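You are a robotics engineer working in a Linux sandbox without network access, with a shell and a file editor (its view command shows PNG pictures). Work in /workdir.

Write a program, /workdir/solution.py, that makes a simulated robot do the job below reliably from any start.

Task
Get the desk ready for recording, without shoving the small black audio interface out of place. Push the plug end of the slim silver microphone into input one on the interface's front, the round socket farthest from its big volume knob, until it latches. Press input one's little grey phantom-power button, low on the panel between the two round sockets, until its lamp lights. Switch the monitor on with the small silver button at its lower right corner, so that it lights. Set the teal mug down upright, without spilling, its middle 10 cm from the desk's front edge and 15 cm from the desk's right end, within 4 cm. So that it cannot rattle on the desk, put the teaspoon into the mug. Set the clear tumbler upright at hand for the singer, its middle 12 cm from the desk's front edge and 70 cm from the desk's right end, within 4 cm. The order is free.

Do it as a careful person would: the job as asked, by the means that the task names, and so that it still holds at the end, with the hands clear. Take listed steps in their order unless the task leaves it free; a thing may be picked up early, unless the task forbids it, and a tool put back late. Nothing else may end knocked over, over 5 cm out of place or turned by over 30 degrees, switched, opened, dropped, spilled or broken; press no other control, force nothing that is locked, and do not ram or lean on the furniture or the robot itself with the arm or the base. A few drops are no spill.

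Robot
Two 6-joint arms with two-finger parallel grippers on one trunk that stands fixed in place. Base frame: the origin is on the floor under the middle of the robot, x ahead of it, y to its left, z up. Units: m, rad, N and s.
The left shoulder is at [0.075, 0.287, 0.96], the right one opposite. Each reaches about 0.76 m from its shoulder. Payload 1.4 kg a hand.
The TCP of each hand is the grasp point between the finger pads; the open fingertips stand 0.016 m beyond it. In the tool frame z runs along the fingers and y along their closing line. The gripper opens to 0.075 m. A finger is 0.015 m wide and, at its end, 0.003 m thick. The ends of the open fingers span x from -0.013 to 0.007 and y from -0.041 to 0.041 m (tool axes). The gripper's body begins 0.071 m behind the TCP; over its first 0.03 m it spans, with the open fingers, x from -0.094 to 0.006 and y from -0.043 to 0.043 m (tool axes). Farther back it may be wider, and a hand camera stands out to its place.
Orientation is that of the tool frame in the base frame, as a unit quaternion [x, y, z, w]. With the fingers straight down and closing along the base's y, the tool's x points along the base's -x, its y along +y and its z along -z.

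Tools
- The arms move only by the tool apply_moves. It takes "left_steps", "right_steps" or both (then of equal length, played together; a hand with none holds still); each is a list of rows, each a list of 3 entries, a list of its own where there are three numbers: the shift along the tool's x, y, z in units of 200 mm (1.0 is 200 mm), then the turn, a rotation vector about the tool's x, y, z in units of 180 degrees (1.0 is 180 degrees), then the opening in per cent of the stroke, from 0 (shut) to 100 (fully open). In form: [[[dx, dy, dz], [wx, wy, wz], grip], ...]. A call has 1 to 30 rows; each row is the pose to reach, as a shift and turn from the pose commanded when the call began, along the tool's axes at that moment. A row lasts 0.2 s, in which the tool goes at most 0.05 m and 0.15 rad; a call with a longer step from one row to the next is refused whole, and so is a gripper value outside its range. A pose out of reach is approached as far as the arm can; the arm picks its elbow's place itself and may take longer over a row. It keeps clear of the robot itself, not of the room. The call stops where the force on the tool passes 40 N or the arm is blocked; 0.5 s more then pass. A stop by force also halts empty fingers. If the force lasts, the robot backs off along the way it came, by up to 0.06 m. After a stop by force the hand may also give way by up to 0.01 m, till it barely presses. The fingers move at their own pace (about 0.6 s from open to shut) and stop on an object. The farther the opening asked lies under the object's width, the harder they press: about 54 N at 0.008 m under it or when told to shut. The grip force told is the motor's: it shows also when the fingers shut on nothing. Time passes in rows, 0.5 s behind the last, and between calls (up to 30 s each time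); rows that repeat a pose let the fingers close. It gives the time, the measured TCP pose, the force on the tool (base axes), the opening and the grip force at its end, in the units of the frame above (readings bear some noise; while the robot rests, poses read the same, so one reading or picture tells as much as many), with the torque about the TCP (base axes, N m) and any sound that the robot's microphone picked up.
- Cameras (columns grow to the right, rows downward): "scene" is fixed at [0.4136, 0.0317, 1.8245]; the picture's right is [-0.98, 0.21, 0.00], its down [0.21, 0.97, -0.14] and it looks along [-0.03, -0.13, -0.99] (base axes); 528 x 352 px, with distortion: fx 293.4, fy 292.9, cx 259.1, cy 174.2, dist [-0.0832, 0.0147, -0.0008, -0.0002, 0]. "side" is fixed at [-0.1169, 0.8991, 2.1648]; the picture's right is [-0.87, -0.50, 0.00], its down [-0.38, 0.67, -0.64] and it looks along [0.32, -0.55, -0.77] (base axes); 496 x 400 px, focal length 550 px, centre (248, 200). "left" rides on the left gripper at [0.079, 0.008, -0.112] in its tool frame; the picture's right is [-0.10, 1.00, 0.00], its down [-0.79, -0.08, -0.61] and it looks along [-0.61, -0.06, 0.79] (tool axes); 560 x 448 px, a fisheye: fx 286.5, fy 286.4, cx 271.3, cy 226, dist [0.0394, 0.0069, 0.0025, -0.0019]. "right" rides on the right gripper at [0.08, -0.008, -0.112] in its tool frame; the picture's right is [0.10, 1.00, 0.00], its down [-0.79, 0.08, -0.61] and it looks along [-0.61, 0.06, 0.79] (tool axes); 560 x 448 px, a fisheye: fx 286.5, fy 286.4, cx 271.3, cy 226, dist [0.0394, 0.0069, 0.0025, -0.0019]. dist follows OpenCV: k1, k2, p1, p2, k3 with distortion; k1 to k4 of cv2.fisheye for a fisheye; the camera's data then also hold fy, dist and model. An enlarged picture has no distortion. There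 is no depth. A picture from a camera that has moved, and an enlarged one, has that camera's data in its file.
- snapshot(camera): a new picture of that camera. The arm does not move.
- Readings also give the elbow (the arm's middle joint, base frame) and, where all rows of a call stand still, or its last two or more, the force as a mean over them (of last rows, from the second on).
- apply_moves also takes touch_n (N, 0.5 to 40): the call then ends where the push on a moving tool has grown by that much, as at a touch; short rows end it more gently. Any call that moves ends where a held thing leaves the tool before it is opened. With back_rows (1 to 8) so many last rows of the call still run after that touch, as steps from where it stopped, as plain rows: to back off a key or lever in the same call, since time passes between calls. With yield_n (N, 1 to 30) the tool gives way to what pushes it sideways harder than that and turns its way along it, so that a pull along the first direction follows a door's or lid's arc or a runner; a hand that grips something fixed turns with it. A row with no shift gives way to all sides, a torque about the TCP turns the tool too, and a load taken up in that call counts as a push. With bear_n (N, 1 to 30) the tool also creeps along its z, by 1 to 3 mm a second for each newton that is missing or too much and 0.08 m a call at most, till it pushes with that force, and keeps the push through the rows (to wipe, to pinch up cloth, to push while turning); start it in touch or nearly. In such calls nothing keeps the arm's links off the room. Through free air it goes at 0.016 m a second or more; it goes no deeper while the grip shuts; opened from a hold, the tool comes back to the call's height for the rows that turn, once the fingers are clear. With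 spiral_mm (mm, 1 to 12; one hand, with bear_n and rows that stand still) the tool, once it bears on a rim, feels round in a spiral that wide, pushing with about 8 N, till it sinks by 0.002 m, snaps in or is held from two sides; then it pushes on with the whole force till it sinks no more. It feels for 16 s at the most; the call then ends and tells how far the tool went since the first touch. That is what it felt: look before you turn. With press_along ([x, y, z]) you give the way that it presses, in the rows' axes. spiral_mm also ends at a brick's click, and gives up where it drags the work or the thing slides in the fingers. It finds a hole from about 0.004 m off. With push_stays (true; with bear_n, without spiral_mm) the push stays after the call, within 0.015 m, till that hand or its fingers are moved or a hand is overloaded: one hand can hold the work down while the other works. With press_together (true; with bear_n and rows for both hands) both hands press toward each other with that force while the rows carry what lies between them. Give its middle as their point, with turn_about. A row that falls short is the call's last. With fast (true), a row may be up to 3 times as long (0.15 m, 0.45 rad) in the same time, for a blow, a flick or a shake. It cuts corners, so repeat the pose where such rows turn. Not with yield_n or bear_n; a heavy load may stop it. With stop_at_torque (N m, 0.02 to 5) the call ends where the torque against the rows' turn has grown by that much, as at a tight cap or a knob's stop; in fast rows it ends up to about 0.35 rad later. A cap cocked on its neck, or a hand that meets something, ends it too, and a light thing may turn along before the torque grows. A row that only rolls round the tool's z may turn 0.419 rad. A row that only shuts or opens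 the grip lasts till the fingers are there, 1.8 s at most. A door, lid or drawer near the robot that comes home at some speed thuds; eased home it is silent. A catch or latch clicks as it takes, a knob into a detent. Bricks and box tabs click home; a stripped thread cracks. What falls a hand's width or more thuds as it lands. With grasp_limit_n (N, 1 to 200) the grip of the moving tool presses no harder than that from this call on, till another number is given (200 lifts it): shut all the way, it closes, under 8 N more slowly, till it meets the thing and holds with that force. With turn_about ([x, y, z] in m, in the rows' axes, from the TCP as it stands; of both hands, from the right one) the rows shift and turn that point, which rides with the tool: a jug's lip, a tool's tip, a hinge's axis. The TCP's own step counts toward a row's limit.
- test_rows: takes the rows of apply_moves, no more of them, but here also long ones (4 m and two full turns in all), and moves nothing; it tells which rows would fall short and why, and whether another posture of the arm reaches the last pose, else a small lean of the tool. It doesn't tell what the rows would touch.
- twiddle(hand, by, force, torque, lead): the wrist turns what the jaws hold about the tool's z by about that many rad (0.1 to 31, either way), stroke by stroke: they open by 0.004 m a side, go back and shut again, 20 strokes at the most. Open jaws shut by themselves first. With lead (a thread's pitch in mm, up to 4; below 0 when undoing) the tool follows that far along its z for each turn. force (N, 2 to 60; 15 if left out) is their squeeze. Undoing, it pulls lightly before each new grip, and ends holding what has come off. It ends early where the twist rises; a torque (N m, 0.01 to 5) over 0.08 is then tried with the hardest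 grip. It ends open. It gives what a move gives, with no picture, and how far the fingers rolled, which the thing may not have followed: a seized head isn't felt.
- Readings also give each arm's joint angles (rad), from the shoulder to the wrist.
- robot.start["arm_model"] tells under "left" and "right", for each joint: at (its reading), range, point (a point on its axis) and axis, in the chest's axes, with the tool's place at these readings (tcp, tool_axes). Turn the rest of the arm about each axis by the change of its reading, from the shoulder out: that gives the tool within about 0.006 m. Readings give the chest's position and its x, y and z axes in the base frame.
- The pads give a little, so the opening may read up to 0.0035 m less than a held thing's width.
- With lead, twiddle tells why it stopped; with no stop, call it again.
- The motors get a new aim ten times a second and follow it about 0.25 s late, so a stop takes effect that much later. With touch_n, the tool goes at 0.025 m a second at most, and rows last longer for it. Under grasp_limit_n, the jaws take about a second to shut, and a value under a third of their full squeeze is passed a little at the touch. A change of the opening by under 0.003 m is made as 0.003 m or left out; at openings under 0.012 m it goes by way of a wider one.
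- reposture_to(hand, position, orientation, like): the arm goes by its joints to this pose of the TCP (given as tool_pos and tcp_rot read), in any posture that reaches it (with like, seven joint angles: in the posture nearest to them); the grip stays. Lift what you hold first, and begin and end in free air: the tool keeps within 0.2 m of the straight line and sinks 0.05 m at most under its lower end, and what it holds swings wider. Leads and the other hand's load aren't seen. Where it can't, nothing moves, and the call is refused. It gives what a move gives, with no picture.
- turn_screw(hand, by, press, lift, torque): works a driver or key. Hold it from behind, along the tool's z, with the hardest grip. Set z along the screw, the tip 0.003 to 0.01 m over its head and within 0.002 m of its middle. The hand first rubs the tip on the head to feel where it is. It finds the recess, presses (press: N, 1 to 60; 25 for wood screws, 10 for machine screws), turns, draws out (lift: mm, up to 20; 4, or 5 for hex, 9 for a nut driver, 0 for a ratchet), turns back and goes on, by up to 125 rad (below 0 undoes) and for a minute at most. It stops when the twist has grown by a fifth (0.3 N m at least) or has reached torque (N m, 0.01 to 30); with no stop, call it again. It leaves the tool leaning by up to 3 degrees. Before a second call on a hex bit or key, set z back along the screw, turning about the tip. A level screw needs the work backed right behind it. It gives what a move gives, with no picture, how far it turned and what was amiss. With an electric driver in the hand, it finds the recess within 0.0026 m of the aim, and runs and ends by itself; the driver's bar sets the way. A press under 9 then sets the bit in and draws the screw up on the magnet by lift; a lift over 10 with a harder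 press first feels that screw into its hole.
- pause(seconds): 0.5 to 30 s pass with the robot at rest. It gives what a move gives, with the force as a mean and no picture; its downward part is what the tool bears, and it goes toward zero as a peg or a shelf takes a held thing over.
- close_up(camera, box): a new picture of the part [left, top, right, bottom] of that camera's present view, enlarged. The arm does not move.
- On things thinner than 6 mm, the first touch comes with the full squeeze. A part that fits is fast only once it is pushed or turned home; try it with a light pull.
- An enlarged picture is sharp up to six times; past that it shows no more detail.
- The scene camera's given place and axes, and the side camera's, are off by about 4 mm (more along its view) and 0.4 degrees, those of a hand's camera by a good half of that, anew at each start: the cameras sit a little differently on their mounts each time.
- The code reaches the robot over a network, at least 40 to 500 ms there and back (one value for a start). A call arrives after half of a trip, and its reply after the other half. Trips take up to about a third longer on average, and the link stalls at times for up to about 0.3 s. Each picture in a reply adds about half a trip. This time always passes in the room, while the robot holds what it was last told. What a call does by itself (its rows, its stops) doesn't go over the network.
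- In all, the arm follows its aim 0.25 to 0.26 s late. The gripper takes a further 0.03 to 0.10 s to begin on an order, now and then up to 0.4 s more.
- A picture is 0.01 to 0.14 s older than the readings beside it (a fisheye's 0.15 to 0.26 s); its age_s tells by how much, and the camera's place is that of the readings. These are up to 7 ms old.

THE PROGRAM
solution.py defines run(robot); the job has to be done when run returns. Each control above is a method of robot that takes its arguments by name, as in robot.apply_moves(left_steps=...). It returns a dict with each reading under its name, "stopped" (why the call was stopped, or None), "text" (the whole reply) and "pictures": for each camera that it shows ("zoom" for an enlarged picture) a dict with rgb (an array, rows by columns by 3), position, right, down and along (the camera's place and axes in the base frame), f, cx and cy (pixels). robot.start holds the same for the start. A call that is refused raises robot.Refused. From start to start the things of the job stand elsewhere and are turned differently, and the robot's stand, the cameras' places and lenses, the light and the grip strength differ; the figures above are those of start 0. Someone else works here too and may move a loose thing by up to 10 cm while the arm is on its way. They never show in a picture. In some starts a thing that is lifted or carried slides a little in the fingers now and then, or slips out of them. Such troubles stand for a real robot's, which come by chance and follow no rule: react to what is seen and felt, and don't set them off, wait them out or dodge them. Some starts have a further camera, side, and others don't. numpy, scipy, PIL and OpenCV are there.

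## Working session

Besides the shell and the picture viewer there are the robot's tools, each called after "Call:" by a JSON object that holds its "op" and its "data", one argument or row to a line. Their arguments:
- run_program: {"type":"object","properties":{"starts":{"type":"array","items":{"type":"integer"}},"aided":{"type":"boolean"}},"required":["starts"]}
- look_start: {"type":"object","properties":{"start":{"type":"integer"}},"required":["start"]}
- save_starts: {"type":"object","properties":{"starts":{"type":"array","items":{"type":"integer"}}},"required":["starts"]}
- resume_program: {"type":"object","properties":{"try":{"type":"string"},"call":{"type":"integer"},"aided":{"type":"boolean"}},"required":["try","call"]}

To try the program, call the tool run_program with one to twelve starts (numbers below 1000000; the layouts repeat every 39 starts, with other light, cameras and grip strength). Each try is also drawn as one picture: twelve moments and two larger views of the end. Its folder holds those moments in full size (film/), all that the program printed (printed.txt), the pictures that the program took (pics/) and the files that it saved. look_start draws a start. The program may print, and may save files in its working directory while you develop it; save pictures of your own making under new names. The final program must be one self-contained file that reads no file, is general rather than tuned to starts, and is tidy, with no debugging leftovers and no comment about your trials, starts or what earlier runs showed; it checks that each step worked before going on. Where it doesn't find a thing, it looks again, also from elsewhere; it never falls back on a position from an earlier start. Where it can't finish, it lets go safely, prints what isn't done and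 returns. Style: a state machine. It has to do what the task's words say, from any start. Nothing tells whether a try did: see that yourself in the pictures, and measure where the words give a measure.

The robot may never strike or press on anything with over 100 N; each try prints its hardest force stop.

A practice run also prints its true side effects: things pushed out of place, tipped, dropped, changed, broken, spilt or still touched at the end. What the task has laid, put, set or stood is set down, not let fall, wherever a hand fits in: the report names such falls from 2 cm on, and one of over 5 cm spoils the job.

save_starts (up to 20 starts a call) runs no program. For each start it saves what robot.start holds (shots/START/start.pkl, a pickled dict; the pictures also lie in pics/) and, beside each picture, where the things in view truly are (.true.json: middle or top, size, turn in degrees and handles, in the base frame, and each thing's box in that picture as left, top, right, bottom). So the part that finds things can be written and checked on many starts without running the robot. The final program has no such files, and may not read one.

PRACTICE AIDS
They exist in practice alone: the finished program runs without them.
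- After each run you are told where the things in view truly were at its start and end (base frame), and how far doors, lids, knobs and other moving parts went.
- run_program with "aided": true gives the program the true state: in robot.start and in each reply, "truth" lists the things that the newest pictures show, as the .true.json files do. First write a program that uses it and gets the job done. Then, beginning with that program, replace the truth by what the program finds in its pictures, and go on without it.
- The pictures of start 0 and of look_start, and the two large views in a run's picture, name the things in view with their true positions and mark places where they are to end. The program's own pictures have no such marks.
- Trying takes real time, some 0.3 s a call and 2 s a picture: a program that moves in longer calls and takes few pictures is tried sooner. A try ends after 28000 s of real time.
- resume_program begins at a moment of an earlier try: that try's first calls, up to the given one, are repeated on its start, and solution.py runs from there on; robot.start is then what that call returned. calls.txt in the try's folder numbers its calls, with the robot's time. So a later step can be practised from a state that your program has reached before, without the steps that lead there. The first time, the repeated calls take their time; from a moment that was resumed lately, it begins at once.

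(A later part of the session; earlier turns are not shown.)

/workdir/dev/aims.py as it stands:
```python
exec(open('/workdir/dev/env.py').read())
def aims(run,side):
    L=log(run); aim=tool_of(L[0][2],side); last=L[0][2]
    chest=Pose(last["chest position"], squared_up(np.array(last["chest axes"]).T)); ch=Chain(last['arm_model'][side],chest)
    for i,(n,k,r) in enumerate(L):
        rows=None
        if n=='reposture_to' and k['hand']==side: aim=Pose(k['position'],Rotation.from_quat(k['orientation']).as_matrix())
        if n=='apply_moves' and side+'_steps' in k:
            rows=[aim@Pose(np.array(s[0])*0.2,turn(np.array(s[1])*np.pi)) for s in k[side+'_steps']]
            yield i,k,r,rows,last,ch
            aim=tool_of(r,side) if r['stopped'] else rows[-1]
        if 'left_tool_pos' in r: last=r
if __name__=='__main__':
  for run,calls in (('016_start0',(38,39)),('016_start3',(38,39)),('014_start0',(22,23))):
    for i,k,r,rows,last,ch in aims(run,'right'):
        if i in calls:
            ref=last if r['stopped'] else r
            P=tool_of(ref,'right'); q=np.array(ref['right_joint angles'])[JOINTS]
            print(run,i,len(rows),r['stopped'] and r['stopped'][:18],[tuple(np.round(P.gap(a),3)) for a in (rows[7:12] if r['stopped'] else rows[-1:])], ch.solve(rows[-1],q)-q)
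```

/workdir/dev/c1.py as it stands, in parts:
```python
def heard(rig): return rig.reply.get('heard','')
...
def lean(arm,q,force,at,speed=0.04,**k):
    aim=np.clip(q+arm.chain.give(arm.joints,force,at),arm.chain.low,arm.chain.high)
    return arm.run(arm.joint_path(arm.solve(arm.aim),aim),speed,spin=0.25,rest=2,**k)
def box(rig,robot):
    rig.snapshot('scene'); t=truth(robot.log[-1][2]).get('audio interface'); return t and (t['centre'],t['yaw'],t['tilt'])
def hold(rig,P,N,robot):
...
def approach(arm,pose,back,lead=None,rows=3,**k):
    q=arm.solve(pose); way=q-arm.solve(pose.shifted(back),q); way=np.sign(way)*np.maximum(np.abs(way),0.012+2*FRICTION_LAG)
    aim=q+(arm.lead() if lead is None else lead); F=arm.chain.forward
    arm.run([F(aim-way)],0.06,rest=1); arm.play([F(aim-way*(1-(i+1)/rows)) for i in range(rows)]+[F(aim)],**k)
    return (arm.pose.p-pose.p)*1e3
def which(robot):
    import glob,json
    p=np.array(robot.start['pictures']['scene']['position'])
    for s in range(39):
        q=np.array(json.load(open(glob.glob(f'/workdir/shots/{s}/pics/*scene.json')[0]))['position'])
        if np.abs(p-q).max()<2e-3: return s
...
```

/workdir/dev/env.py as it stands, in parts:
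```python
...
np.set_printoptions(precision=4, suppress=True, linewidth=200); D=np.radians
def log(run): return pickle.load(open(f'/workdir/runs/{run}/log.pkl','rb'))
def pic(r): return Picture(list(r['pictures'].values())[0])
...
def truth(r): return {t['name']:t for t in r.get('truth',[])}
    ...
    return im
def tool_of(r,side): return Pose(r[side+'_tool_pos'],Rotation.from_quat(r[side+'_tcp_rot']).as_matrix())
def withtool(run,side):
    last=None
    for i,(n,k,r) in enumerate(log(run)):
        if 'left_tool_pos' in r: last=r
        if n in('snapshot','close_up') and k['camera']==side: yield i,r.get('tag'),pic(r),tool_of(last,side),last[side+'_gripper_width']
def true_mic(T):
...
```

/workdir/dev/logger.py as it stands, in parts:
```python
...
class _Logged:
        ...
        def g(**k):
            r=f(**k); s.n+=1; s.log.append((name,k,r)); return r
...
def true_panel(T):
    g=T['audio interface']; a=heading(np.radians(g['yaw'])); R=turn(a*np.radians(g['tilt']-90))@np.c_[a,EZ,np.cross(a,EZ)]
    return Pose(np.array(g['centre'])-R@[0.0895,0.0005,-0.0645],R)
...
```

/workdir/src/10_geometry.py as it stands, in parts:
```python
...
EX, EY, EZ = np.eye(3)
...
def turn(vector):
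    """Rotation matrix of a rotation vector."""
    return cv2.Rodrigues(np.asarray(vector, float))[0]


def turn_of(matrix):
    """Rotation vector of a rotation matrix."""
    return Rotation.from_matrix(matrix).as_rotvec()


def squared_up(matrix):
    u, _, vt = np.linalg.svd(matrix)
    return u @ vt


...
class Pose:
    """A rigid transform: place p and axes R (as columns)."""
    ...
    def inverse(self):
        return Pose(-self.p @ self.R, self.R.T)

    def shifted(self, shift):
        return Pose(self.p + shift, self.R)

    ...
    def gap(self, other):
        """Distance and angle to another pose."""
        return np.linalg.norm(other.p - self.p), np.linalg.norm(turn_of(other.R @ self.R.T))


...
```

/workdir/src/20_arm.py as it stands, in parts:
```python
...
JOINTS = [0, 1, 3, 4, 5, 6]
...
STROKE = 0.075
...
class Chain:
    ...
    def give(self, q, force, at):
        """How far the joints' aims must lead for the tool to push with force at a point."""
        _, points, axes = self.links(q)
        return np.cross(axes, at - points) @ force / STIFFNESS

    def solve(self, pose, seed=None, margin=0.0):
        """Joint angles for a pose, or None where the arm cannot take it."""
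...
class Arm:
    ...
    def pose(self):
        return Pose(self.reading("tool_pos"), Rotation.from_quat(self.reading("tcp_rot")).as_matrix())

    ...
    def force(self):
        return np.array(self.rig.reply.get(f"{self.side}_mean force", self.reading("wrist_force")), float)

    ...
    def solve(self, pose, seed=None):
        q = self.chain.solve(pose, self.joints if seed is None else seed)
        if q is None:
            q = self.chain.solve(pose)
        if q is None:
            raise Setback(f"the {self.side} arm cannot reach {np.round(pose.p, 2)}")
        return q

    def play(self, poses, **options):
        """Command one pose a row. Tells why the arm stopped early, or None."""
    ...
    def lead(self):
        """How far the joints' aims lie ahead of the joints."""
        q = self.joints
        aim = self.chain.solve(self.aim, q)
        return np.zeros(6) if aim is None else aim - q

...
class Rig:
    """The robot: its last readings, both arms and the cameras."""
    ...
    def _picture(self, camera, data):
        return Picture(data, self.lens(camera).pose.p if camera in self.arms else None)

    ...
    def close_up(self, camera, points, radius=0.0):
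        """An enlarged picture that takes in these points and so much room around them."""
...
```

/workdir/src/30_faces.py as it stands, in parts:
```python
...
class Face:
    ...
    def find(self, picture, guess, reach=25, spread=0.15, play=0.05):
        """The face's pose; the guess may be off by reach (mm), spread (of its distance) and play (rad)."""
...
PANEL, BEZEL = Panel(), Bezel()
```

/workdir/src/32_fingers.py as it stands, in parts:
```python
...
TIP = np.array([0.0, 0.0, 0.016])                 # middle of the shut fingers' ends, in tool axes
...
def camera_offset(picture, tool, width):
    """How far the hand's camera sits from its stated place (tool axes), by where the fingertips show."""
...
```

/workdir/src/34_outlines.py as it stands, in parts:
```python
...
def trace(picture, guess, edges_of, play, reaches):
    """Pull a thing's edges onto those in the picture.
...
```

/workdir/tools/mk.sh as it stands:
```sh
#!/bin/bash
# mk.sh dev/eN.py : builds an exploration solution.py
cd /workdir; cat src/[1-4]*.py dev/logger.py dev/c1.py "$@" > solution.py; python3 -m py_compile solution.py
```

```bash
cd /workdir && ls runs/016_start3/film; python3 - <<'E'
exec(open('dev/env.py').read())
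for run in ('016_start3','016_start0','017_start0','015_start3','015_start5'):
  seen=None
  for i,(n,k,r) in enumerate(log(run)):
    t=truth(r).get('headphone plug')
    if t and str(t)!=seen: seen=str(t); print(run,i,{k:v for k,v in t.items() if k not in('name','box')})
E
```

```text
00_0s.png
01_12s.png
02_17s.png
03_29s.png
04_39s.png
05_45s.png
06_57s.png
07_57s.png
08_69s.png
09_81s.png
10_86s.png
11_95s.png
016_start3 5 {'centre': [0.502, -0.158, 0.755], 'size': [0.01, 0.03, 0.046], 'yaw': -84.0, 'tilt': 78, 'foot_top_z': [0.736, 0.774]}
016_start3 14 {'centre': [0.502, -0.158, 0.754], 'size': [0.01, 0.03, 0.046], 'yaw': -84.0, 'tilt': 78, 'foot_top_z': [0.735, 0.774]}
016_start3 15 {'centre': [0.503, -0.158, 0.754], 'size': [0.01, 0.03, 0.046], 'yaw': -84.0, 'tilt': 78, 'foot_top_z': [0.735, 0.773]}
016_start3 16 {'centre': [0.503, -0.158, 0.753], 'size': [0.01, 0.03, 0.046], 'yaw': -84.0, 'tilt': 78, 'foot_top_z': [0.734, 0.772]}
016_start3 17 {'centre': [0.502, -0.158, 0.753], 'size': [0.01, 0.03, 0.046], 'yaw': -84.0, 'tilt': 78, 'foot_top_z': [0.734, 0.772]}
016_start3 18 {'centre': [0.502, -0.157, 0.753], 'size': [0.01, 0.03, 0.046], 'yaw': -83.0, 'tilt': 78, 'foot_top_z': [0.733, 0.772]}
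016_start3 19 {'centre': [0.501, -0.152, 0.753], 'size': [0.01, 0.03, 0.046], 'yaw': -85.0, 'tilt': 78, 'foot_top_z': [0.734, 0.772]}
016_start3 20 {'centre': [0.5, -0.15, 0.754], 'size': [0.01, 0.03, 0.046], 'yaw': -84.0, 'tilt': 80, 'foot_top_z': [0.735, 0.772]}
016_start3 21 {'centre': [0.488, -0.133, 0.741], 'size': [0.01, 0.03, 0.046], 'yaw': -94.0, 'tilt': 87, 'foot_top_z': [0.729, 0.753]}
016_start3 22 {'centre': [0.488, -0.133, 0.741], 'size': [0.01, 0.03, 0.046], 'yaw': -93.0, 'tilt': 88, 'foot_top_z': [0.729, 0.753]}
016_start3 23 {'centre': [0.488, -0.133, 0.741], 'size': [0.01, 0.03, 0.046], 'yaw': -93.0, 'tilt': 88, 'foot_top_z': [0.73, 0.753]}
016_start3 34 {'centre': [0.485, -0.128, 0.741], 'size': [0.01, 0.03, 0.046], 'yaw': -94.0, 'tilt': 89, 'foot_top_z': [0.73, 0.752]}
016_start3 35 {'centre': [0.485, -0.128, 0.741], 'size': [0.01, 0.03, 0.046], 'yaw': -93.0, 'tilt': 89, 'foot_top_z': [0.73, 0.752]}
016_start3 37 {'centre': [0.483, -0.127, 0.741], 'size': [0.01, 0.03, 0.046], 'yaw': -94.0, 'tilt': 89, 'foot_top_z': [0.73, 0.752]}
016_start3 38 {'centre': [0.482, -0.124, 0.741], 'size': [0.01, 0.03, 0.046], 'yaw': -94.0, 'tilt': 90, 'foot_top_z': [0.73, 0.751]}
016_start3 39 {'centre': [0.482, -0.124, 0.741], 'size': [0.01, 0.03, 0.046], 'yaw': -93.0, 'tilt': 90, 'foot_top_z': [0.731, 0.751]}
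016_start3 65 {'centre': [0.494, -0.129, 0.741], 'size': [0.01, 0.03, 0.046], 'yaw': -100.0, 'tilt': 90, 'foot_top_z': [0.73, 0.751]}
016_start0 0 {'centre': [0.502, -0.158, 0.755], 'size': [0.01, 0.03, 0.046], 'yaw': -84.0, 'tilt': 78, 'foot_top_z': [0.736, 0.774]}
016_start0 14 {'centre': [0.502, -0.158, 0.754], 'size': [0.01, 0.03, 0.046], 'yaw': -84.0, 'tilt': 78, 'foot_top_z': [0.735, 0.774]}
016_start0 15 {'centre': [0.503, -0.158, 0.754], 'size': [0.01, 0.03, 0.046], 'yaw': -84.0, 'tilt': 78, 'foot_top_z': [0.735, 0.774]}
016_start0 16 {'centre': [0.503, -0.158, 0.754], 'size': [0.01, 0.03, 0.046], 'yaw': -84.0, 'tilt': 78, 'foot_top_z': [0.734, 0.773]}
016_start0 17 {'centre': [0.503, -0.158, 0.752], 'size': [0.01, 0.03, 0.046], 'yaw': -84.0, 'tilt': 78, 'foot_top_z': [0.733, 0.772]}
016_start0 18 {'centre': [0.502, -0.158, 0.753], 'size': [0.01, 0.03, 0.046], 'yaw': -84.0, 'tilt': 78, 'foot_top_z': [0.733, 0.772]}
016_start0 19 {'centre': [0.501, -0.15, 0.753], 'size': [0.01, 0.03, 0.046], 'yaw': -83.0, 'tilt': 79, 'foot_top_z': [0.733, 0.772]}
016_start0 20 {'centre': [0.493, -0.145, 0.742], 'size': [0.01, 0.03, 0.046], 'yaw': -91.0, 'tilt': 90, 'foot_top_z': [0.734, 0.75]}
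016_start0 21 {'centre': [0.493, -0.145, 0.742], 'size': [0.01, 0.03, 0.046], 'yaw': -91.0, 'tilt': 90, 'foot_top_z': [0.734, 0.749]}
016_start0 22 {'centre': [0.493, -0.145, 0.742], 'size': [0.01, 0.03, 0.046], 'yaw': -91.0, 'tilt': 90, 'foot_top_z': [0.734, 0.75]}
016_start0 36 {'centre': [0.494, -0.145, 0.742], 'size': [0.01, 0.03, 0.046], 'yaw': -91.0, 'tilt': 90, 'foot_top_z': [0.734, 0.75]}
016_start0 38 {'centre': [0.494, -0.145, 0.742], 'size': [0.01, 0.03, 0.046], 'yaw': -91.0, 'tilt': 90, 'foot_top_z': [0.734, 0.749]}
016_start0 39 {'centre': [0.494, -0.145, 0.742], 'size': [0.01, 0.03, 0.046], 'yaw': -91.0, 'tilt': 90, 'foot_top_z': [0.734, 0.75]}
016_start0 40 {'centre': [0.494, -0.145, 0.742], 'size': [0.01, 0.03, 0.046], 'yaw': -91.0, 'tilt': 90, 'foot_top_z': [0.735, 0.75]}
016_start0 41 {'centre': [0.494, -0.145, 0.742], 'size': [0.01, 0.03, 0.046], 'yaw': -92.0, 'tilt': 90, 'foot_top_z': [0.735, 0.75]}
016_start0 62 {'centre': [0.494, -0.144, 0.742], 'size': [0.01, 0.03, 0.046], 'yaw': -92.0, 'tilt': 90, 'foot_top_z': [0.735, 0.75]}
016_start0 64 {'centre': [0.493, -0.139, 0.742], 'size': [0.01, 0.03, 0.046], 'yaw': -95.0, 'tilt': 90, 'foot_top_z': [0.735, 0.75]}
016_start0 66 {'centre': [0.494, -0.129, 0.744], 'size': [0.01, 0.03, 0.046], 'yaw': -95.0, 'tilt': 89, 'foot_top_z': [0.736, 0.752]}
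016_start0 68 {'centre': [0.495, -0.116, 0.744], 'size': [0.01, 0.03, 0.046], 'yaw': -102.0, 'tilt': 89, 'foot_top_z': [0.735, 0.752]}
017_start0 0 {'centre': [0.502, -0.158, 0.755], 'size': [0.01, 0.03, 0.046], 'yaw': -84.0, 'tilt': 78, 'foot_top_z': [0.736, 0.774]}
017_start0 14 {'centre': [0.502, -0.158, 0.754], 'size': [0.01, 0.03, 0.046], 'yaw': -84.0, 'tilt': 78, 'foot_top_z': [0.735, 0.774]}
017_start0 15 {'centre': [0.503, -0.158, 0.754], 'size': [0.01, 0.03, 0.046], 'yaw': -84.0, 'tilt': 78, 'foot_top_z': [0.735, 0.774]}
017_start0 16 {'centre': [0.503, -0.158, 0.754], 'size': [0.01, 0.03, 0.046], 'yaw': -84.0, 'tilt': 78, 'foot_top_z': [0.734, 0.773]}
017_start0 17 {'centre': [0.503, -0.158, 0.753], 'size': [0.01, 0.03, 0.046], 'yaw': -84.0, 'tilt': 78, 'foot_top_z': [0.734, 0.772]}
017_start0 18 {'centre': [0.502, -0.158, 0.753], 'size': [0.01, 0.03, 0.046], 'yaw': -84.0, 'tilt': 78, 'foot_top_z': [0.734, 0.772]}
017_start0 19 {'centre': [0.501, -0.154, 0.753], 'size': [0.01, 0.03, 0.046], 'yaw': -83.0, 'tilt': 79, 'foot_top_z': [0.734, 0.772]}
017_start0 20 {'centre': [0.491, -0.145, 0.742], 'size': [0.01, 0.03, 0.046], 'yaw': -92.0, 'tilt': 90, 'foot_top_z': [0.734, 0.75]}
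017_start0 21 {'centre': [0.491, -0.145, 0.742], 'size': [0.01, 0.03, 0.046], 'yaw': -91.0, 'tilt': 90, 'foot_top_z': [0.734, 0.75]}
017_start0 37 {'centre': [0.491, -0.145, 0.742], 'size': [0.01, 0.03, 0.046], 'yaw': -91.0, 'tilt': 90, 'foot_top_z': [0.734, 0.749]}
017_start0 38 {'centre': [0.491, -0.145, 0.742], 'size': [0.01, 0.03, 0.046], 'yaw': -92.0, 'tilt': 90, 'foot_top_z': [0.734, 0.75]}
017_start0 42 {'centre': [0.491, -0.145, 0.742], 'size': [0.01, 0.03, 0.046], 'yaw': -92.0, 'tilt': 90, 'foot_top_z': [0.734, 0.749]}
017_start0 43 {'centre': [0.491, -0.145, 0.742], 'size': [0.01, 0.03, 0.046], 'yaw': -92.0, 'tilt': 90, 'foot_top_z': [0.734, 0.75]}
017_start0 44 {'centre': [0.491, -0.145, 0.742], 'size': [0.01, 0.03, 0.046], 'yaw': -92.0, 'tilt': 90, 'foot_top_z': [0.734, 0.749]}
017_start0 45 {'centre': [0.491, -0.144, 0.742], 'size': [0.01, 0.03, 0.046], 'yaw': -92.0, 'tilt': 90, 'foot_top_z': [0.734, 0.75]}
017_start0 48 {'centre': [0.491, -0.144, 0.742], 'size': [0.01, 0.03, 0.046], 'yaw': -92.0, 'tilt': 90, 'foot_top_z': [0.734, 0.749]}
017_start0 66 {'centre': [0.491, -0.141, 0.742], 'size': [0.01, 0.03, 0.046], 'yaw': -94.0, 'tilt': 90, 'foot_top_z': [0.734, 0.75]}
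017_start0 68 {'centre': [0.491, -0.138, 0.742], 'size': [0.01, 0.03, 0.046], 'yaw': -96.0, 'tilt': 90, 'foot_top_z': [0.735, 0.75]}
017_start0 70 {'centre': [0.491, -0.133, 0.742], 'size': [0.01, 0.03, 0.046], 'yaw': -98.0, 'tilt': 90, 'foot_top_z': [0.735, 0.749]}
017_start0 76 {'centre': [0.491, -0.133, 0.742], 'size': [0.01, 0.03, 0.046], 'yaw': -99.0, 'tilt': 90, 'foot_top_z': [0.735, 0.749]}
015_start3 4 {'centre': [0.502, -0.158, 0.755], 'size': [0.01, 0.03, 0.046], 'yaw': -84.0, 'tilt': 78, 'foot_top_z': [0.736, 0.774]}
015_start3 13 {'centre': [0.502, -0.158, 0.754], 'size': [0.01, 0.03, 0.046], 'yaw': -84.0, 'tilt': 78, 'foot_top_z': [0.735, 0.774]}
015_start3 15 {'centre': [0.502, -0.158, 0.754], 'size': [0.01, 0.03, 0.046], 'yaw': -84.0, 'tilt': 78, 'foot_top_z': [0.735, 0.773]}
015_start3 17 {'centre': [0.502, -0.158, 0.753], 'size': [0.01, 0.03, 0.046], 'yaw': -84.0, 'tilt': 78, 'foot_top_z': [0.733, 0.772]}
015_start3 19 {'centre': [0.503, -0.158, 0.753], 'size': [0.01, 0.03, 0.046], 'yaw': -84.0, 'tilt': 78, 'foot_top_z': [0.734, 0.772]}
015_start3 21 {'centre': [0.503, -0.158, 0.753], 'size': [0.01, 0.03, 0.046], 'yaw': -84.0, 'tilt': 78, 'foot_top_z': [0.734, 0.773]}
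015_start3 23 {'centre': [0.503, -0.157, 0.753], 'size': [0.01, 0.03, 0.046], 'yaw': -84.0, 'tilt': 78, 'foot_top_z': [0.734, 0.772]}
015_start3 25 {'centre': [0.495, -0.149, 0.742], 'size': [0.01, 0.03, 0.046], 'yaw': -90.0, 'tilt': 90, 'foot_top_z': [0.734, 0.75]}
015_start5 0 {'centre': [0.515, -0.167, 0.755], 'size': [0.01, 0.03, 0.046], 'yaw': -79.0, 'tilt': 79, 'foot_top_z': [0.736, 0.774]}
015_start5 13 {'centre': [0.516, -0.167, 0.754], 'size': [0.01, 0.03, 0.046], 'yaw': -79.0, 'tilt': 79, 'foot_top_z': [0.735, 0.774]}
015_start5 14 {'centre': [0.516, -0.167, 0.754], 'size': [0.01, 0.03, 0.046], 'yaw': -79.0, 'tilt': 78, 'foot_top_z': [0.735, 0.773]}
015_start5 16 {'centre': [0.516, -0.167, 0.754], 'size': [0.01, 0.03, 0.046], 'yaw': -79.0, 'tilt': 78, 'foot_top_z': [0.734, 0.773]}
015_start5 18 {'centre': [0.516, -0.167, 0.753], 'size': [0.01, 0.03, 0.046], 'yaw': -79.0, 'tilt': 78, 'foot_top_z': [0.734, 0.772]}
015_start5 24 {'centre': [0.513, -0.162, 0.754], 'size': [0.01, 0.03, 0.046], 'yaw': -78.0, 'tilt': 80, 'foot_top_z': [0.735, 0.773]}
015_start5 26 {'centre': [0.504, -0.155, 0.741], 'size': [0.01, 0.03, 0.046], 'yaw': -87.0, 'tilt': 90, 'foot_top_z': [0.733, 0.75]}
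015_start5 28 {'centre': [0.504, -0.155, 0.741], 'size': [0.01, 0.03, 0.046], 'yaw': -87.0, 'tilt': 90, 'foot_top_z': [0.732, 0.75]}
015_start5 29 {'centre': [0.503, -0.155, 0.742], 'size': [0.01, 0.03, 0.046], 'yaw': -86.0, 'tilt': 90, 'foot_top_z': [0.733, 0.75]}
```

View /workdir/runs/016_start3/film.png

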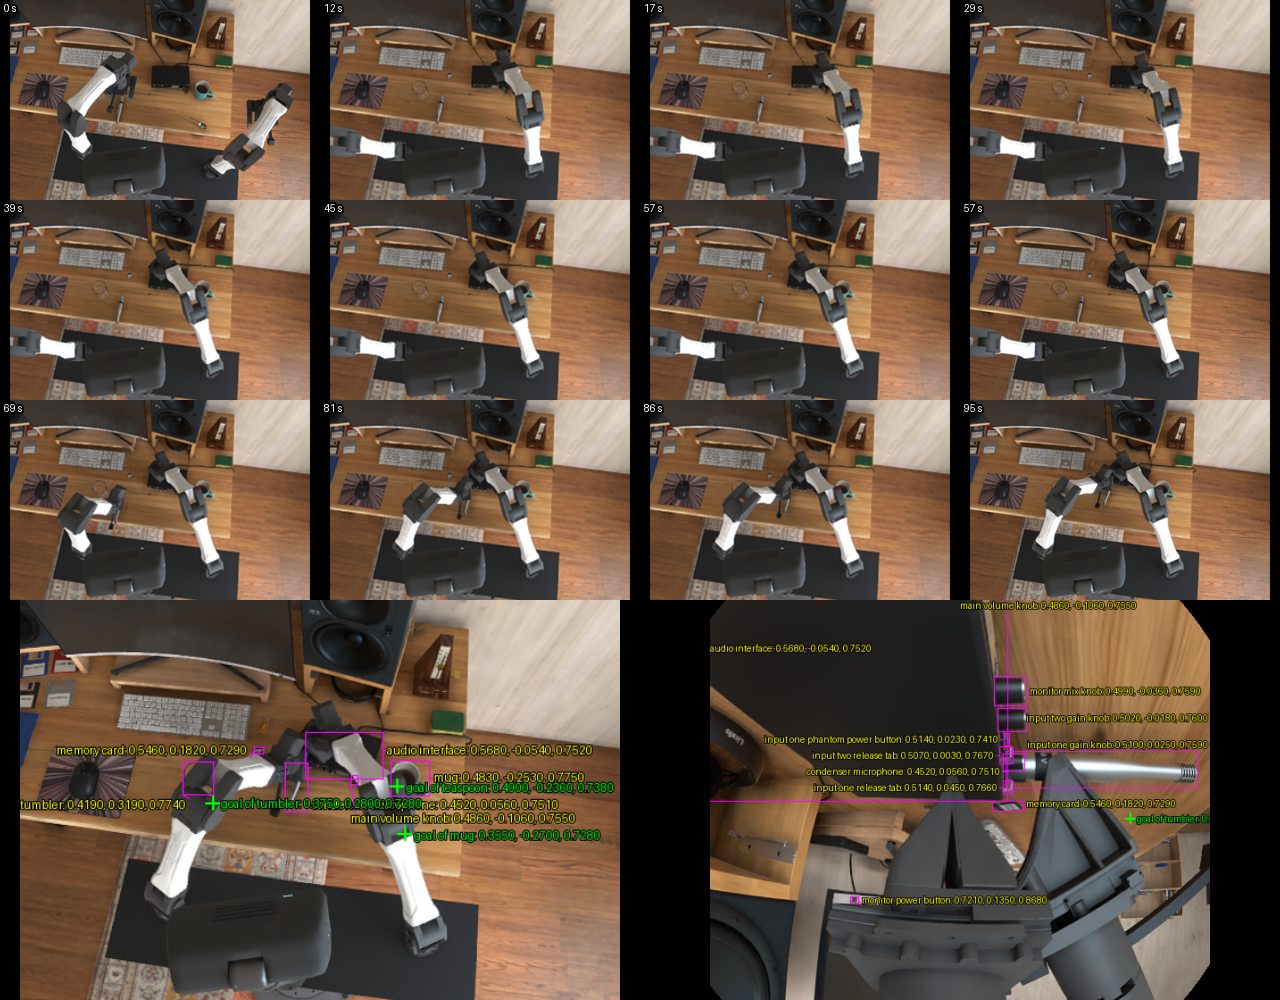

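```bash
cd /workdir
cat >> dev/c1.py <<'E'
def resumed(robot,run,call):
    Lg=pickle.load(open(f'/workdir/runs/{run}/log.pkl','rb')); now=robot.start; robot.start=Lg[0][2]; rig=Rig(robot); T={}
    for n,k,r in Lg[1:call+1]:
        if 'left_tool_pos' in r: rig.reply=r
        T.update(truth(r))
        for s,a in rig.arms.items():
            if n=='reposture_to' and k['hand']==s: a.aim=Pose(k['position'],Rotation.from_quat(k['orientation']).as_matrix())
            if n=='apply_moves' and s+'_steps' in k:
                row=k[s+'_steps'][-1]; a.opening=row[2]/100*STROKE
                a.aim=a.pose if r['stopped'] else a.aim@Pose(np.array(row[0])*0.2,turn(np.array(row[1])*np.pi))
            if r.get('tag')=='cal' and k['camera']==s:
                o=camera_offset(rig._picture(s,r['pictures']['zoom']),a.pose,a.width)
                if o is not None: a.mount=a.mount.shifted(o)
    if 'left_tool_pos' in now: rig.reply=now
    return rig,T
seat=lambda P,gap: P@Pose([0,0,gap],np.c_[EY,-EX,EZ])
H0=Pose([-0.0446,0.0005,0.0407],squared_up(np.array([[-0.5672,-0.0972,0.8178],[-0.182,0.9832,-0.0094],[-0.8032,-0.1542,-0.5754]])))
def measure(rig,P,H,play=0.03,first=False):
    L,R,robot=rig.left,rig.right,rig.robot
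    pic=rig.close_up('left',np.r_[P([[0.095,0,0],[-0.02,0.02,0]]),(L.pose@H)([[0,0,0.11]])],0.012); robot.log[-1][2]['tag']='ins'
    P=PANEL.find(pic,P,reach=20,spread=0.07,play=play)
    M,sh=trace(pic,L.pose@H,mic_edges,[0.004,0.003,0.004,0.02,0.04,0.2],[0.005,0.003,0.0015,0.001,0.001]) if first else trace(pic,L.pose@H,mic_edges,[0.002,0.001,0.002,0.01,0.02,0.1],[0.002,0.001,0.001]); d=seat(P,0).inverse()@M
    t=truth(robot.log[-1][2]).get('audio interface',{})
    print(len(robot.log)-1,(d.p*1e3).round(1),np.degrees(turn_of(d.R)).round(0),round(sh,2),(L.force@P.R).round(0),R.force.round(0),t.get('centre'),t.get('yaw'),heard(rig))
    return P,L.pose.inverse()@M,d
def told(rig): print(rig.reply['time'],[l for l in rig.reply['text'].split('\n') if not any(w in l for w in ('time:','_tool_pos','_tcp_rot','_moment','_gripper','_joint','_elbow','chest','allow a turn','right_'))])
E
cat > dev/e14.py <<'E'
def main(robot):
    rig,T=resumed(robot,'017_start0',61); L,R=rig.left,rig.right
    P,H,d=measure(rig,true_panel(T),H0,0.05,True)
    rl=R.lead()-R.chain.give(R.joints,-16*EZ,R.pose(TIP))
    print(lean(R,R.joints+rl,-16*EZ+4*P.R[:,2],R.pose(TIP))); P,H,d=measure(rig,P,H)
    for n in (3,5,8,12):
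        st=L.play([L.aim]*5,bear_n=n,spiral_mm=2.5,press_along=(-P.R[:,2]@L.aim.R).tolist()); told(rig); P,H,d=measure(rig,P,H)
        if d.p[2]<-0.012: break
E
tools/mk.sh dev/e14.py; python3 - <<'E'
import pickle
L=pickle.load(open('runs/016_start3/log.pkl','rb')); print(L[63][2]['time'],L[65][2]['text'][:330])
E
```

```text
86.2 time: 95.0
left_tool_pos: [0.4797, 0.0496, 0.7649]
left_tcp_rot: [0.04, 0.95, -0.127, 0.282]
left_wrist_force: [-6.1, 0.8, 2.1]
left_mean force: [-10.31, 3.37, 3.95]
left_moment: [0.26, 0.07, -0.06]
left_gripper_width: 0.0184
left_gripper_force: 55.8
left_joint angles: [0.511, 0.731, 0.0, 1.838, -0.056, 1.599, 0.417]
left_elbow:
```

Call:
{"op": "resume_program", "data": {
  "try": "017_start0",
  "call": 61,
  "aided": true
}}

```text
start 0: the program ran to its end; ended at 149 s after 11 calls; force stops 0; side effects: mic is still touched; picture: runs/018_start0/film.png
truly, at the start (base frame, m): audio interface middle [0.555, -0.057, 0.761], turned -84.0 degrees; mug middle [0.394, -0.339, 0.775], turned 103.0 degrees; desk front top [0.385, 0.25, 0.728], turned -90.0 degrees; teaspoon middle [0.336, -0.147, 0.735], turned 14.0 degrees; tumbler middle [0.449, 0.307, 0.774], turned -91.0 degrees; condenser microphone middle [0.332, 0.2, 0.738], turned -90.0 degrees; input one gain knob middle [0.48, 0.003, 0.78], turned to 0.0 degrees (shut 0.0, open 270.0); input two gain knob middle [0.484, -0.04, 0.781], turned to 0.0 degrees (shut 0.0, open 270.0); monitor mix knob middle [0.487, -0.059, 0.78], turned to 135.0 degrees (shut 0.0, open 270.0); main volume knob middle [0.492, -0.129, 0.776], turned to 45.0 degrees (shut 0.0, open 270.0); memory card middle [0.546, 0.182, 0.729], turned -78.0 degrees; headphone volume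 knob middle [0.497, -0.158, 0.783], turned to 0.0 degrees (shut 0.0, open 270.0); headphone plug middle [0.502, -0.158, 0.755], turned -84.0 degrees
truly, at the end (base frame, m): audio interface middle [0.564, -0.04, 0.751], turned -97.0 degrees; input one phantom power button middle [0.506, 0.035, 0.741], slid to -0.0 (shut 0.0, open 0.002); monitor power button middle [0.721, 0.135, 0.868], slid to -0.0 (shut 0.0, open 0.002); mug middle [0.394, -0.339, 0.775], turned 103.0 degrees; desk front top [0.385, 0.25, 0.728], turned -90.0 degrees; teaspoon middle [0.336, -0.147, 0.735], turned 14.0 degrees; tumbler middle [0.449, 0.307, 0.774], turned -91.0 degrees; condenser microphone middle [0.43, 0.054, 0.749], turned -95.0 degrees; input one gain knob middle [0.501, 0.036, 0.759], turned to 0.0 degrees (shut 0.0, open 270.0); input one release tab middle [0.505, 0.057, 0.766], turned to -0.0 degrees (shut 0.0, open 30.0); input two release tab middle [0.5, 0.014, 0.767], turned to -0.0 degrees (shut 0.0, open 30.0); input two gain knob middle [0.496, -0.007, 0.759], turned to 0.0 degrees (shut 0.0, open 270.0); input two phantom power button middle [0.501, -0.008, 0.742], slid to -0.0 (shut 0.0, open 0.002); monitor mix knob middle [0.494, -0.026, 0.759], turned to 135.0 degrees (shut 0.0, open 270.0); main volume knob middle [0.484, -0.096, 0.754], turned to 45.0 degrees (shut 0.0, open 270.0); headphone volume knob middle [0.481, -0.125, 0.762], turned to 0.0 degrees (shut 0.0, open 270.0)
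truly, parts that move: input one gain knob turns from 0 (shut) to 270 (open) degrees: 0 at the start, 0 to 0 on the way, 0 at the end; input two gain knob turns from 0 (shut) to 270 (open) degrees: 0 at the start, 0 to 0 on the way, 0 at the end; monitor mix knob turns from 0 (shut) to 270 (open) degrees: 135 at the start, 135 to 135 on the way, 135 at the end; main volume knob turns from 0 (shut) to 270 (open) degrees: 45 at the start, 45 to 45 on the way, 45 at the end; headphone volume knob turns from 0 (shut) to 270 (open) degrees: 0 at the start, 0 to 0 on the way, 0 at the end; right speaker power switch turns from -11 (shut) to 11 (open) degrees: -11 at the start, -11 to -11 on the way, -11 at the end; enter key slides from 0 (shut) to 2 (open) mm: -0 at the start, -0 to -0 on the way, -0 at the end; keypad plus key slides from 0 (shut) to 2 (open) mm: -0 at the start, -0 to -0 on the way, -0 at the end
1 [ 0.1 -0.3 -6.9] [ 1. -2.  0.] 0.78 [-1.  1.  3.] [-0. -0. 18.] [0.553, -0.041, 0.751] -91.0 
stopped in row 8 (right hand): the arm was blocked (hand on something outside); the commanded pose is now the measured one
3 [-0.2 -0.2 -7.6] [ 1. -2.  1.] 0.75 [-1.  1.  3.] [ 0. -2. 18.] [0.553, -0.041, 0.751] -91.0 
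107.8 ['left_wrist_force: [-0.3, 0.3, 0.6]', 'left_mean force: [-7.86, 2.84, 1.86]', 'the left tool went since the first touch: [0.0066, 0.0017, -0.0039]', 'stops so far: 1', 'stopped in row 5 (left hand): it sank and bears again, or is held from two sides; the commanded pose is now the measured one']
5 [-15.   -1.3  -8.8] [ 2.  3. -1.] 0.85 [-2.  2.  8.] [2. 1. 1.] [0.557, -0.041, 0.751] -93.0 
116.8 ['left_wrist_force: [-1.3, 0.7, 0.4]', 'left_mean force: [-9.46, 3.32, 4.83]', "left hand out of reach, approached as far as the arm can: row 5 (row 5: the arm would meet the robot's body; short by 0.0 m and 0.0 rad)", 'the left tool went since the first touch: [0.0092, -0.0005, 0.0008]', 'stops so far: 1', 'stopped in row 5 (left hand): it sank and bears again, or is held from two sides; the commanded pose is now the measured one']
7 [-15.3  -6.2  -6.7] [ 4.  5. -3.] 0.87 [-2.  5. 10.] [ 1. -0. -0.] [0.563, -0.04, 0.751] -97.0 
135.3 ['left_wrist_force: [-6.4, 2.3, 3.6]', 'left_mean force: [-7.78, 3.0, 3.97]', "left hand out of reach, approached as far as the arm can: row 5 (row 5: the arm would meet the robot's body; short by 0.0 m and 0.0 rad)", 'the left tool went since the first touch: [0.0008, -0.0002, 0.0001]', 'stops so far: 1']
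9 [-16.5  -7.4  -8.8] [ 3.  6. -4.] 0.89 [-2.  4.  8.] [ 1. -0. -0.] [0.563, -0.04, 0.751] -97.0 
148.7 ['left_wrist_force: [-7.2, 2.5, 4.1]', 'left_mean force: [-7.99, 2.92, 3.99]', "left hand out of reach, approached as far as the arm can: row 1, 2, 3, 4, 5 (row 1: the arm would meet the robot's body; short by 0.0 m and 0.0 rad)", 'stops so far: 1']
11 [-16.6  -7.9  -8.9] [ 4.  6. -3.] 0.87 [-2.  4.  8.] [ 1. -0. -0.] [0.563, -0.04, 0.751] -97.0
```

```bash
cd /workdir && python3 - <<'E' | sed 's/np.float64//g'
exec(open('dev/aims.py').read().split("if __name__")[0])
last=None
for i,k,r,rows,l,ch in aims('017_start0','right'): aim=rows[-1]; rr=r
Lg=log('018_start0'); n,k,r=Lg[2]; P=tool_of(rr,'right'); q=np.array(rr['right_joint angles'])[JOINTS]
for s in k['right_steps']:
    a=aim@Pose(np.array(s[0])*0.2,turn(np.array(s[1])*np.pi)); print(np.round(P.gap(a),3),a.p,ch.solve(a,q)-q)
print(r['text'])
E
python3 - <<'E' | sed 's/np.float64//g'
exec(open('/workdir/dev/aims.py').read().split("if __name__")[0])
for run in ('017_start0','016_start0','014_start0','012_start3','013_start0','010_start0'):
  for side in ('left','right'):
    out=[]
    for i,k,r,rows,l,ch in aims(run,side):
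        P=tool_of(l if r['stopped'] else r,side); g=P.gap(rows[-1])
        if g[0]>0.115 or r['stopped']: out.append((i,round(g[0],3),round(g[1],2),r['stopped'] and r['stopped'][8:60]))
    print(run,side,out)
E
```

```text
[0.12  0.316] [ 0.4654 -0.025   0.6938] [ 0.0034  0.124   0.0741  0.1183  0.0252 -0.0014]
[0.123 0.333] [ 0.4601 -0.0252  0.693 ] [0.0062 0.1252 0.0763 0.1319 0.0179 0.0012]
[0.129 0.359] [ 0.4522 -0.0254  0.6917] [0.0105 0.1273 0.0795 0.152  0.0069 0.0051]
[0.135 0.385] [ 0.4443 -0.0257  0.6909] [ 0.0147  0.129   0.0827  0.1727 -0.0041  0.0091]
[0.139 0.403] [ 0.439  -0.026   0.6903] [ 0.0176  0.1304  0.0849  0.1863 -0.0115  0.0117]
[0.141 0.412] [ 0.4364 -0.0261  0.69  ] [ 0.019   0.1312  0.086   0.193  -0.0152  0.013 ]
[0.141 0.412] [ 0.4364 -0.0261  0.69  ] [ 0.019   0.1312  0.086   0.193  -0.0152  0.013 ]
[0.141 0.412] [ 0.4364 -0.0261  0.69  ] [ 0.019   0.1312  0.086   0.193  -0.0152  0.013 ]
time: 99.9
left_tool_pos: [0.4353, 0.0498, 0.7575]
left_tcp_rot: [-0.013, 0.951, -0.081, 0.3]
left_wrist_force: [-0.5, 0.4, -1.0]
left_mean force: [-3.28, 1.52, 0.6]
left_moment: [-0.05, -0.06, -0.01]
left_gripper_width: 0.0184
left_gripper_force: 53.9
left_joint angles: [0.614, 0.656, 0.0, 2.018, -0.131, 1.784, 0.576]
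left_elbow: [0.2079, 0.1962, 1.1688]
right_tool_pos: [0.5377, 0.0246, 0.7865]
right_tcp_rot: [-0.499, 0.823, 0.132, 0.237]
right_wrist_force: [3.3, 1.9, -0.5]
right_mean force: [0.25, -2.19, 18.01]
right_moment: [0.07, -0.1, -0.01]
right_gripper_width: 0.0
right_gripper_force: 39.5
right_joint angles: [0.559, 1.091, 0.0, 0.981, 0.574, 1.319, -0.469]
right_elbow: [0.276, -0.165, 1.082]
right joints allow a turn about the tool's z of: [2.618, -1.571]
chest position: [0.0, 0.0, 0.9601]
chest axes: [[1.0, 0.0, 0.0], [0.0, 1.0, 0.0], [0.0, 0.0, 1.0]]
stops so far: 1
stopped in row 8 (right hand): the arm was blocked (hand on something outside); the commanded pose is now the measured one
017_start0 left [(72, (0.122), (0.37), None), (74, (0.14), (0.43), None), (90, (0.273), (1.7), None), (91, (0.35), (2.17), None), (92, (0.359), (2.2), None)]
017_start0 right [(39, (0.118), (0.31), None)]
016_start0 left [(70, (0.137), (0.37), 'in row 11 (left hand): the arm was blocked (hand on ')]
016_start0 right [(39, (0.158), (0.43), 'in row 11 (right hand): the arm was blocked (hand on')]
014_start0 left [(58, (0.071), (0.25), 'in row 5 (right hand): the force on the tool passed ')]
014_start0 right [(23, (0.136), (0.38), None)]
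012_start3 left []
012_start3 right []
013_start0 left []
013_start0 right []
010_start0 left []
010_start0 right [(11, (0.068), (0.13), 'in row 8 (right hand): the force on the tool passed '), (14, (0.115), (0.31), None)]
```

```bash
cd /workdir
cat >> dev/c1.py <<'E'
def inhand(rig,H):
    L=rig.left; pic=rig.close_up('left',(L.pose@H)([[0,0,0.0],[0,0,0.12]]),0.03); rig.robot.log[-1][2]['tag']='mic'
    fits=[trace(pic,L.pose@H@Pose([0,0,z],np.eye(3)),mic_edges,[0.002,0.003,0.004,0.02,0.04,0.2],[0.004,0.002,0.001,0.001]) for z in (-0.006,-0.003,0,0.003,0.006)]
    M,sh=max(fits,key=lambda f:f[1]); print('inhand',[(round(f[1],2),((L.pose@H).inverse()(f[0].p)*1e3).round(1).tolist()) for f in fits]); return L.pose.inverse()@M
E
cat > dev/e14.py <<'E'
def main(robot):
    rig,T=resumed(robot,'017_start0',59); L,R=rig.left,rig.right
    H=inhand(rig,H0); P,H,d=measure(rig,true_panel(T),H,0.05); H1=H
    lead=L.lead()
    for u,l in ((-0.8,-0.2),(-1.6,-0.2),(-0.8,-1),(-2.4,-0.2),(-0.8,0.6),(0.5,-0.2)):
        print('aim',u,l,approach(L,seat(P,-0.003)@Pose([u/1e3,l/1e3,0],np.eye(3))@H.inverse(),P.R[:,2]*0.010,lead=lead,rows=7)); P,H,d=measure(rig,P,H1)
        lean(L,L.joints+lead,-3*P.R[:,2],(L.pose@H).p); P,H,d=measure(rig,P,H1)
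        if d.p[2]<-0.004: break
        lean(L,L.joints+lead,0*EZ,L.pose.p)
    else: return
    for f in (4,5,6,7,8,9,10,11,12):
        M=L.pose@H; want=Pose(M.p,seat(P,0).R)@H.inverse()
        st=lean(L,L.solve(want)+lead,-f*P.R[:,2],M.p); print(f,st,end=' '); h=heard(rig); P,H,d=measure(rig,P,H1)
        if h or st: break
E
tools/mk.sh dev/e14.py
```

```text
(no output)
```

Call:
{"op": "resume_program", "data": {
  "try": "017_start0",
  "call": 59,
  "aided": true
}}

```text
start 0: the program ran to its end; ended at 106 s after 11 calls; force stops 0; side effects: interface is still touched; mic is still touched; picture: runs/019_start0/film.png
truly, at the start (base frame, m): audio interface middle [0.555, -0.057, 0.761], turned -84.0 degrees; mug middle [0.394, -0.339, 0.775], turned 103.0 degrees; desk front top [0.385, 0.25, 0.728], turned -90.0 degrees; teaspoon middle [0.336, -0.147, 0.735], turned 14.0 degrees; tumbler middle [0.449, 0.307, 0.774], turned -91.0 degrees; condenser microphone middle [0.332, 0.2, 0.738], turned -90.0 degrees; input one gain knob middle [0.48, 0.003, 0.78], turned to 0.0 degrees (shut 0.0, open 270.0); input two gain knob middle [0.484, -0.04, 0.781], turned to 0.0 degrees (shut 0.0, open 270.0); monitor mix knob middle [0.487, -0.059, 0.78], turned to 135.0 degrees (shut 0.0, open 270.0); main volume knob middle [0.492, -0.129, 0.776], turned to 45.0 degrees (shut 0.0, open 270.0); memory card middle [0.546, 0.182, 0.729], turned -78.0 degrees; headphone volume knob middle [0.497, -0.158, 0.783], turned to 0.0 degrees (shut 0.0, open 270.0); headphone plug middle [0.502, -0.158, 0.755], turned -84.0 degrees
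truly, at the end (base frame, m): audio interface middle [0.554, -0.041, 0.751], turned -91.0 degrees; input one phantom power button middle [0.489, 0.027, 0.741], slid to -0.0 (shut 0.0, open 0.002); mug middle [0.394, -0.339, 0.775], turned 103.0 degrees; desk front top [0.385, 0.25, 0.728], turned -90.0 degrees; teaspoon middle [0.336, -0.147, 0.735], turned 14.0 degrees; tumbler middle [0.449, 0.307, 0.774], turned -91.0 degrees; condenser microphone middle [0.422, 0.05, 0.751], turned -91.0 degrees; input one release tab middle [0.486, 0.049, 0.766], turned to -0.0 degrees (shut 0.0, open 30.0); input one gain knob middle [0.484, 0.028, 0.759], turned to 0.0 degrees (shut 0.0, open 270.0); input two release tab middle [0.485, 0.006, 0.767], turned to -0.0 degrees (shut 0.0, open 30.0); input two gain knob middle [0.483, -0.015, 0.759], turned to 0.0 degrees (shut 0.0, open 270.0); input two phantom power button middle [0.488, -0.016, 0.742], slid to -0.0 (shut 0.0, open 0.002); monitor mix knob middle [0.483, -0.034, 0.759], turned to 135.0 degrees (shut 0.0, open 270.0); main volume knob middle [0.48, -0.105, 0.754], turned to 45.0 degrees (shut 0.0, open 270.0); memory card middle [0.546, 0.182, 0.729], turned -78.0 degrees; headphone volume knob middle [0.48, -0.134, 0.761], turned to 0.0 degrees (shut 0.0, open 270.0)
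truly, parts that move: input one gain knob turns from 0 (shut) to 270 (open) degrees: 0 at the start, 0 to 0 on the way, 0 at the end; input two gain knob turns from 0 (shut) to 270 (open) degrees: 0 at the start, 0 to 0 on the way, 0 at the end; monitor mix knob turns from 0 (shut) to 270 (open) degrees: 135 at the start, 135 to 135 on the way, 135 at the end; main volume knob turns from 0 (shut) to 270 (open) degrees: 45 at the start, 45 to 45 on the way, 45 at the end; headphone volume knob turns from 0 (shut) to 270 (open) degrees: 0 at the start, 0 to 0 on the way, 0 at the end; right speaker power switch turns from -11 (shut) to 11 (open) degrees: -11 at the start, -11 to -11 on the way, -11 at the end; enter key slides from 0 (shut) to 2 (open) mm: -0 at the start, -0 to -0 on the way, -0 at the end; keypad plus key slides from 0 (shut) to 2 (open) mm: -0 at the start, -0 to -0 on the way, -0 at the end
inhand [(np.float64(0.85), [-0.4, -0.9, -5.3]), (np.float64(0.85), [-0.3, -0.9, -5.3]), (np.float64(0.85), [-0.3, -0.9, -5.1]), (np.float64(0.87), [-0.2, -0.7, 1.4]), (np.float64(0.86), [-0.1, -0.6, 1.5])]
2 [ 0.2 -0.   4.2] [-0.  0. -0.] 0.87 [-1.  1.  2.] [-0. -0. 18.] [0.553, -0.041, 0.751] -91.0 
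aim -0.8 -0.2 [ 1.0044  0.2079 -0.1011]
5 [-0.6  0.1 -3.2] [ 1. -0. -0.] 0.88 [-3.  0.  3.] [-0. -1. 18.] [0.553, -0.041, 0.751] -91.0 
7 [ 0.4  0.6 -7.7] [ 1. -1.  0.] 0.89 [ 0. -1.  2.] [-1. -0. 18.] [0.553, -0.041, 0.751] -91.0 
4 None 9 [  0.3   0.5 -11.5] [ 0. -1.  1.] 0.88 [-1. -1.  5.] [-0. -0. 18.] [0.553, -0.041, 0.751] -91.0 
5 None 11 [ -0.3  -0.1 -13.1] [ 0. -0.  1.] 0.89 [-3. -2. 10.] [-1. -1. 18.] [0.554, -0.041, 0.751] -91.0 snap
```

```bash
cd /workdir
python3 - <<'E'
exec(open('dev/env.py').read())
L=log('017_start0')
for i in range(83,91):
    n,k,r=L[i]
    if n=='apply_moves': print(i,r['left_tool_pos'],np.array(r['left_joint angles'])[JOINTS],[l[:260] for l in r['text'].split('\n') if 'reach' in l or 'stopped' in l])
print(L[0][2]['arm_model']['left']['range'])
E
```

```text
84 [0.3556, 0.051, 0.8601] [0.682 0.33  1.937 0.508 1.695 0.67 ] []
85 [0.416, 0.0412, 0.8493] [ 0.812  0.44   1.991  0.084  2.007 -0.246] ['left hand out of reach, approached as far as the arm can: row 12 (row 12: the arm would meet the other arm; short by 0.008 m and 0.157 rad)']
86 [0.4139, 0.0398, 0.8451] [ 0.819  0.45   1.991  0.08   2.011 -0.244] ['left hand out of reach, approached as far as the arm can: row 1 (row 1: the arm would meet the other arm; short by 0.021 m and 0.0 rad)']
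88 [0.4114, 0.0397, 0.8433] [ 0.833  0.459  1.991  0.08   2.033 -0.265] ['left hand out of reach, approached as far as the arm can: row 2 (row 2: the arm would meet the other arm; short by 0.005 m and 0.052 rad)']
90 [0.3906, 0.0271, 0.8344] [ 0.888  0.475  1.993  0.113  2.037 -0.257] ['left hand out of reach, approached as far as the arm can: row 5 (row 5: the arm would meet the other arm; short by 0.013 m and 0.035 rad)']
[[-2.58309, 3.01942], [-1.53589, 2.05949], [0.0, 0.0], [0.03491, 3.05433], [-1.53589, 1.53589], [0.03491, 3.10669], [-2.05949, 2.05949]]
```

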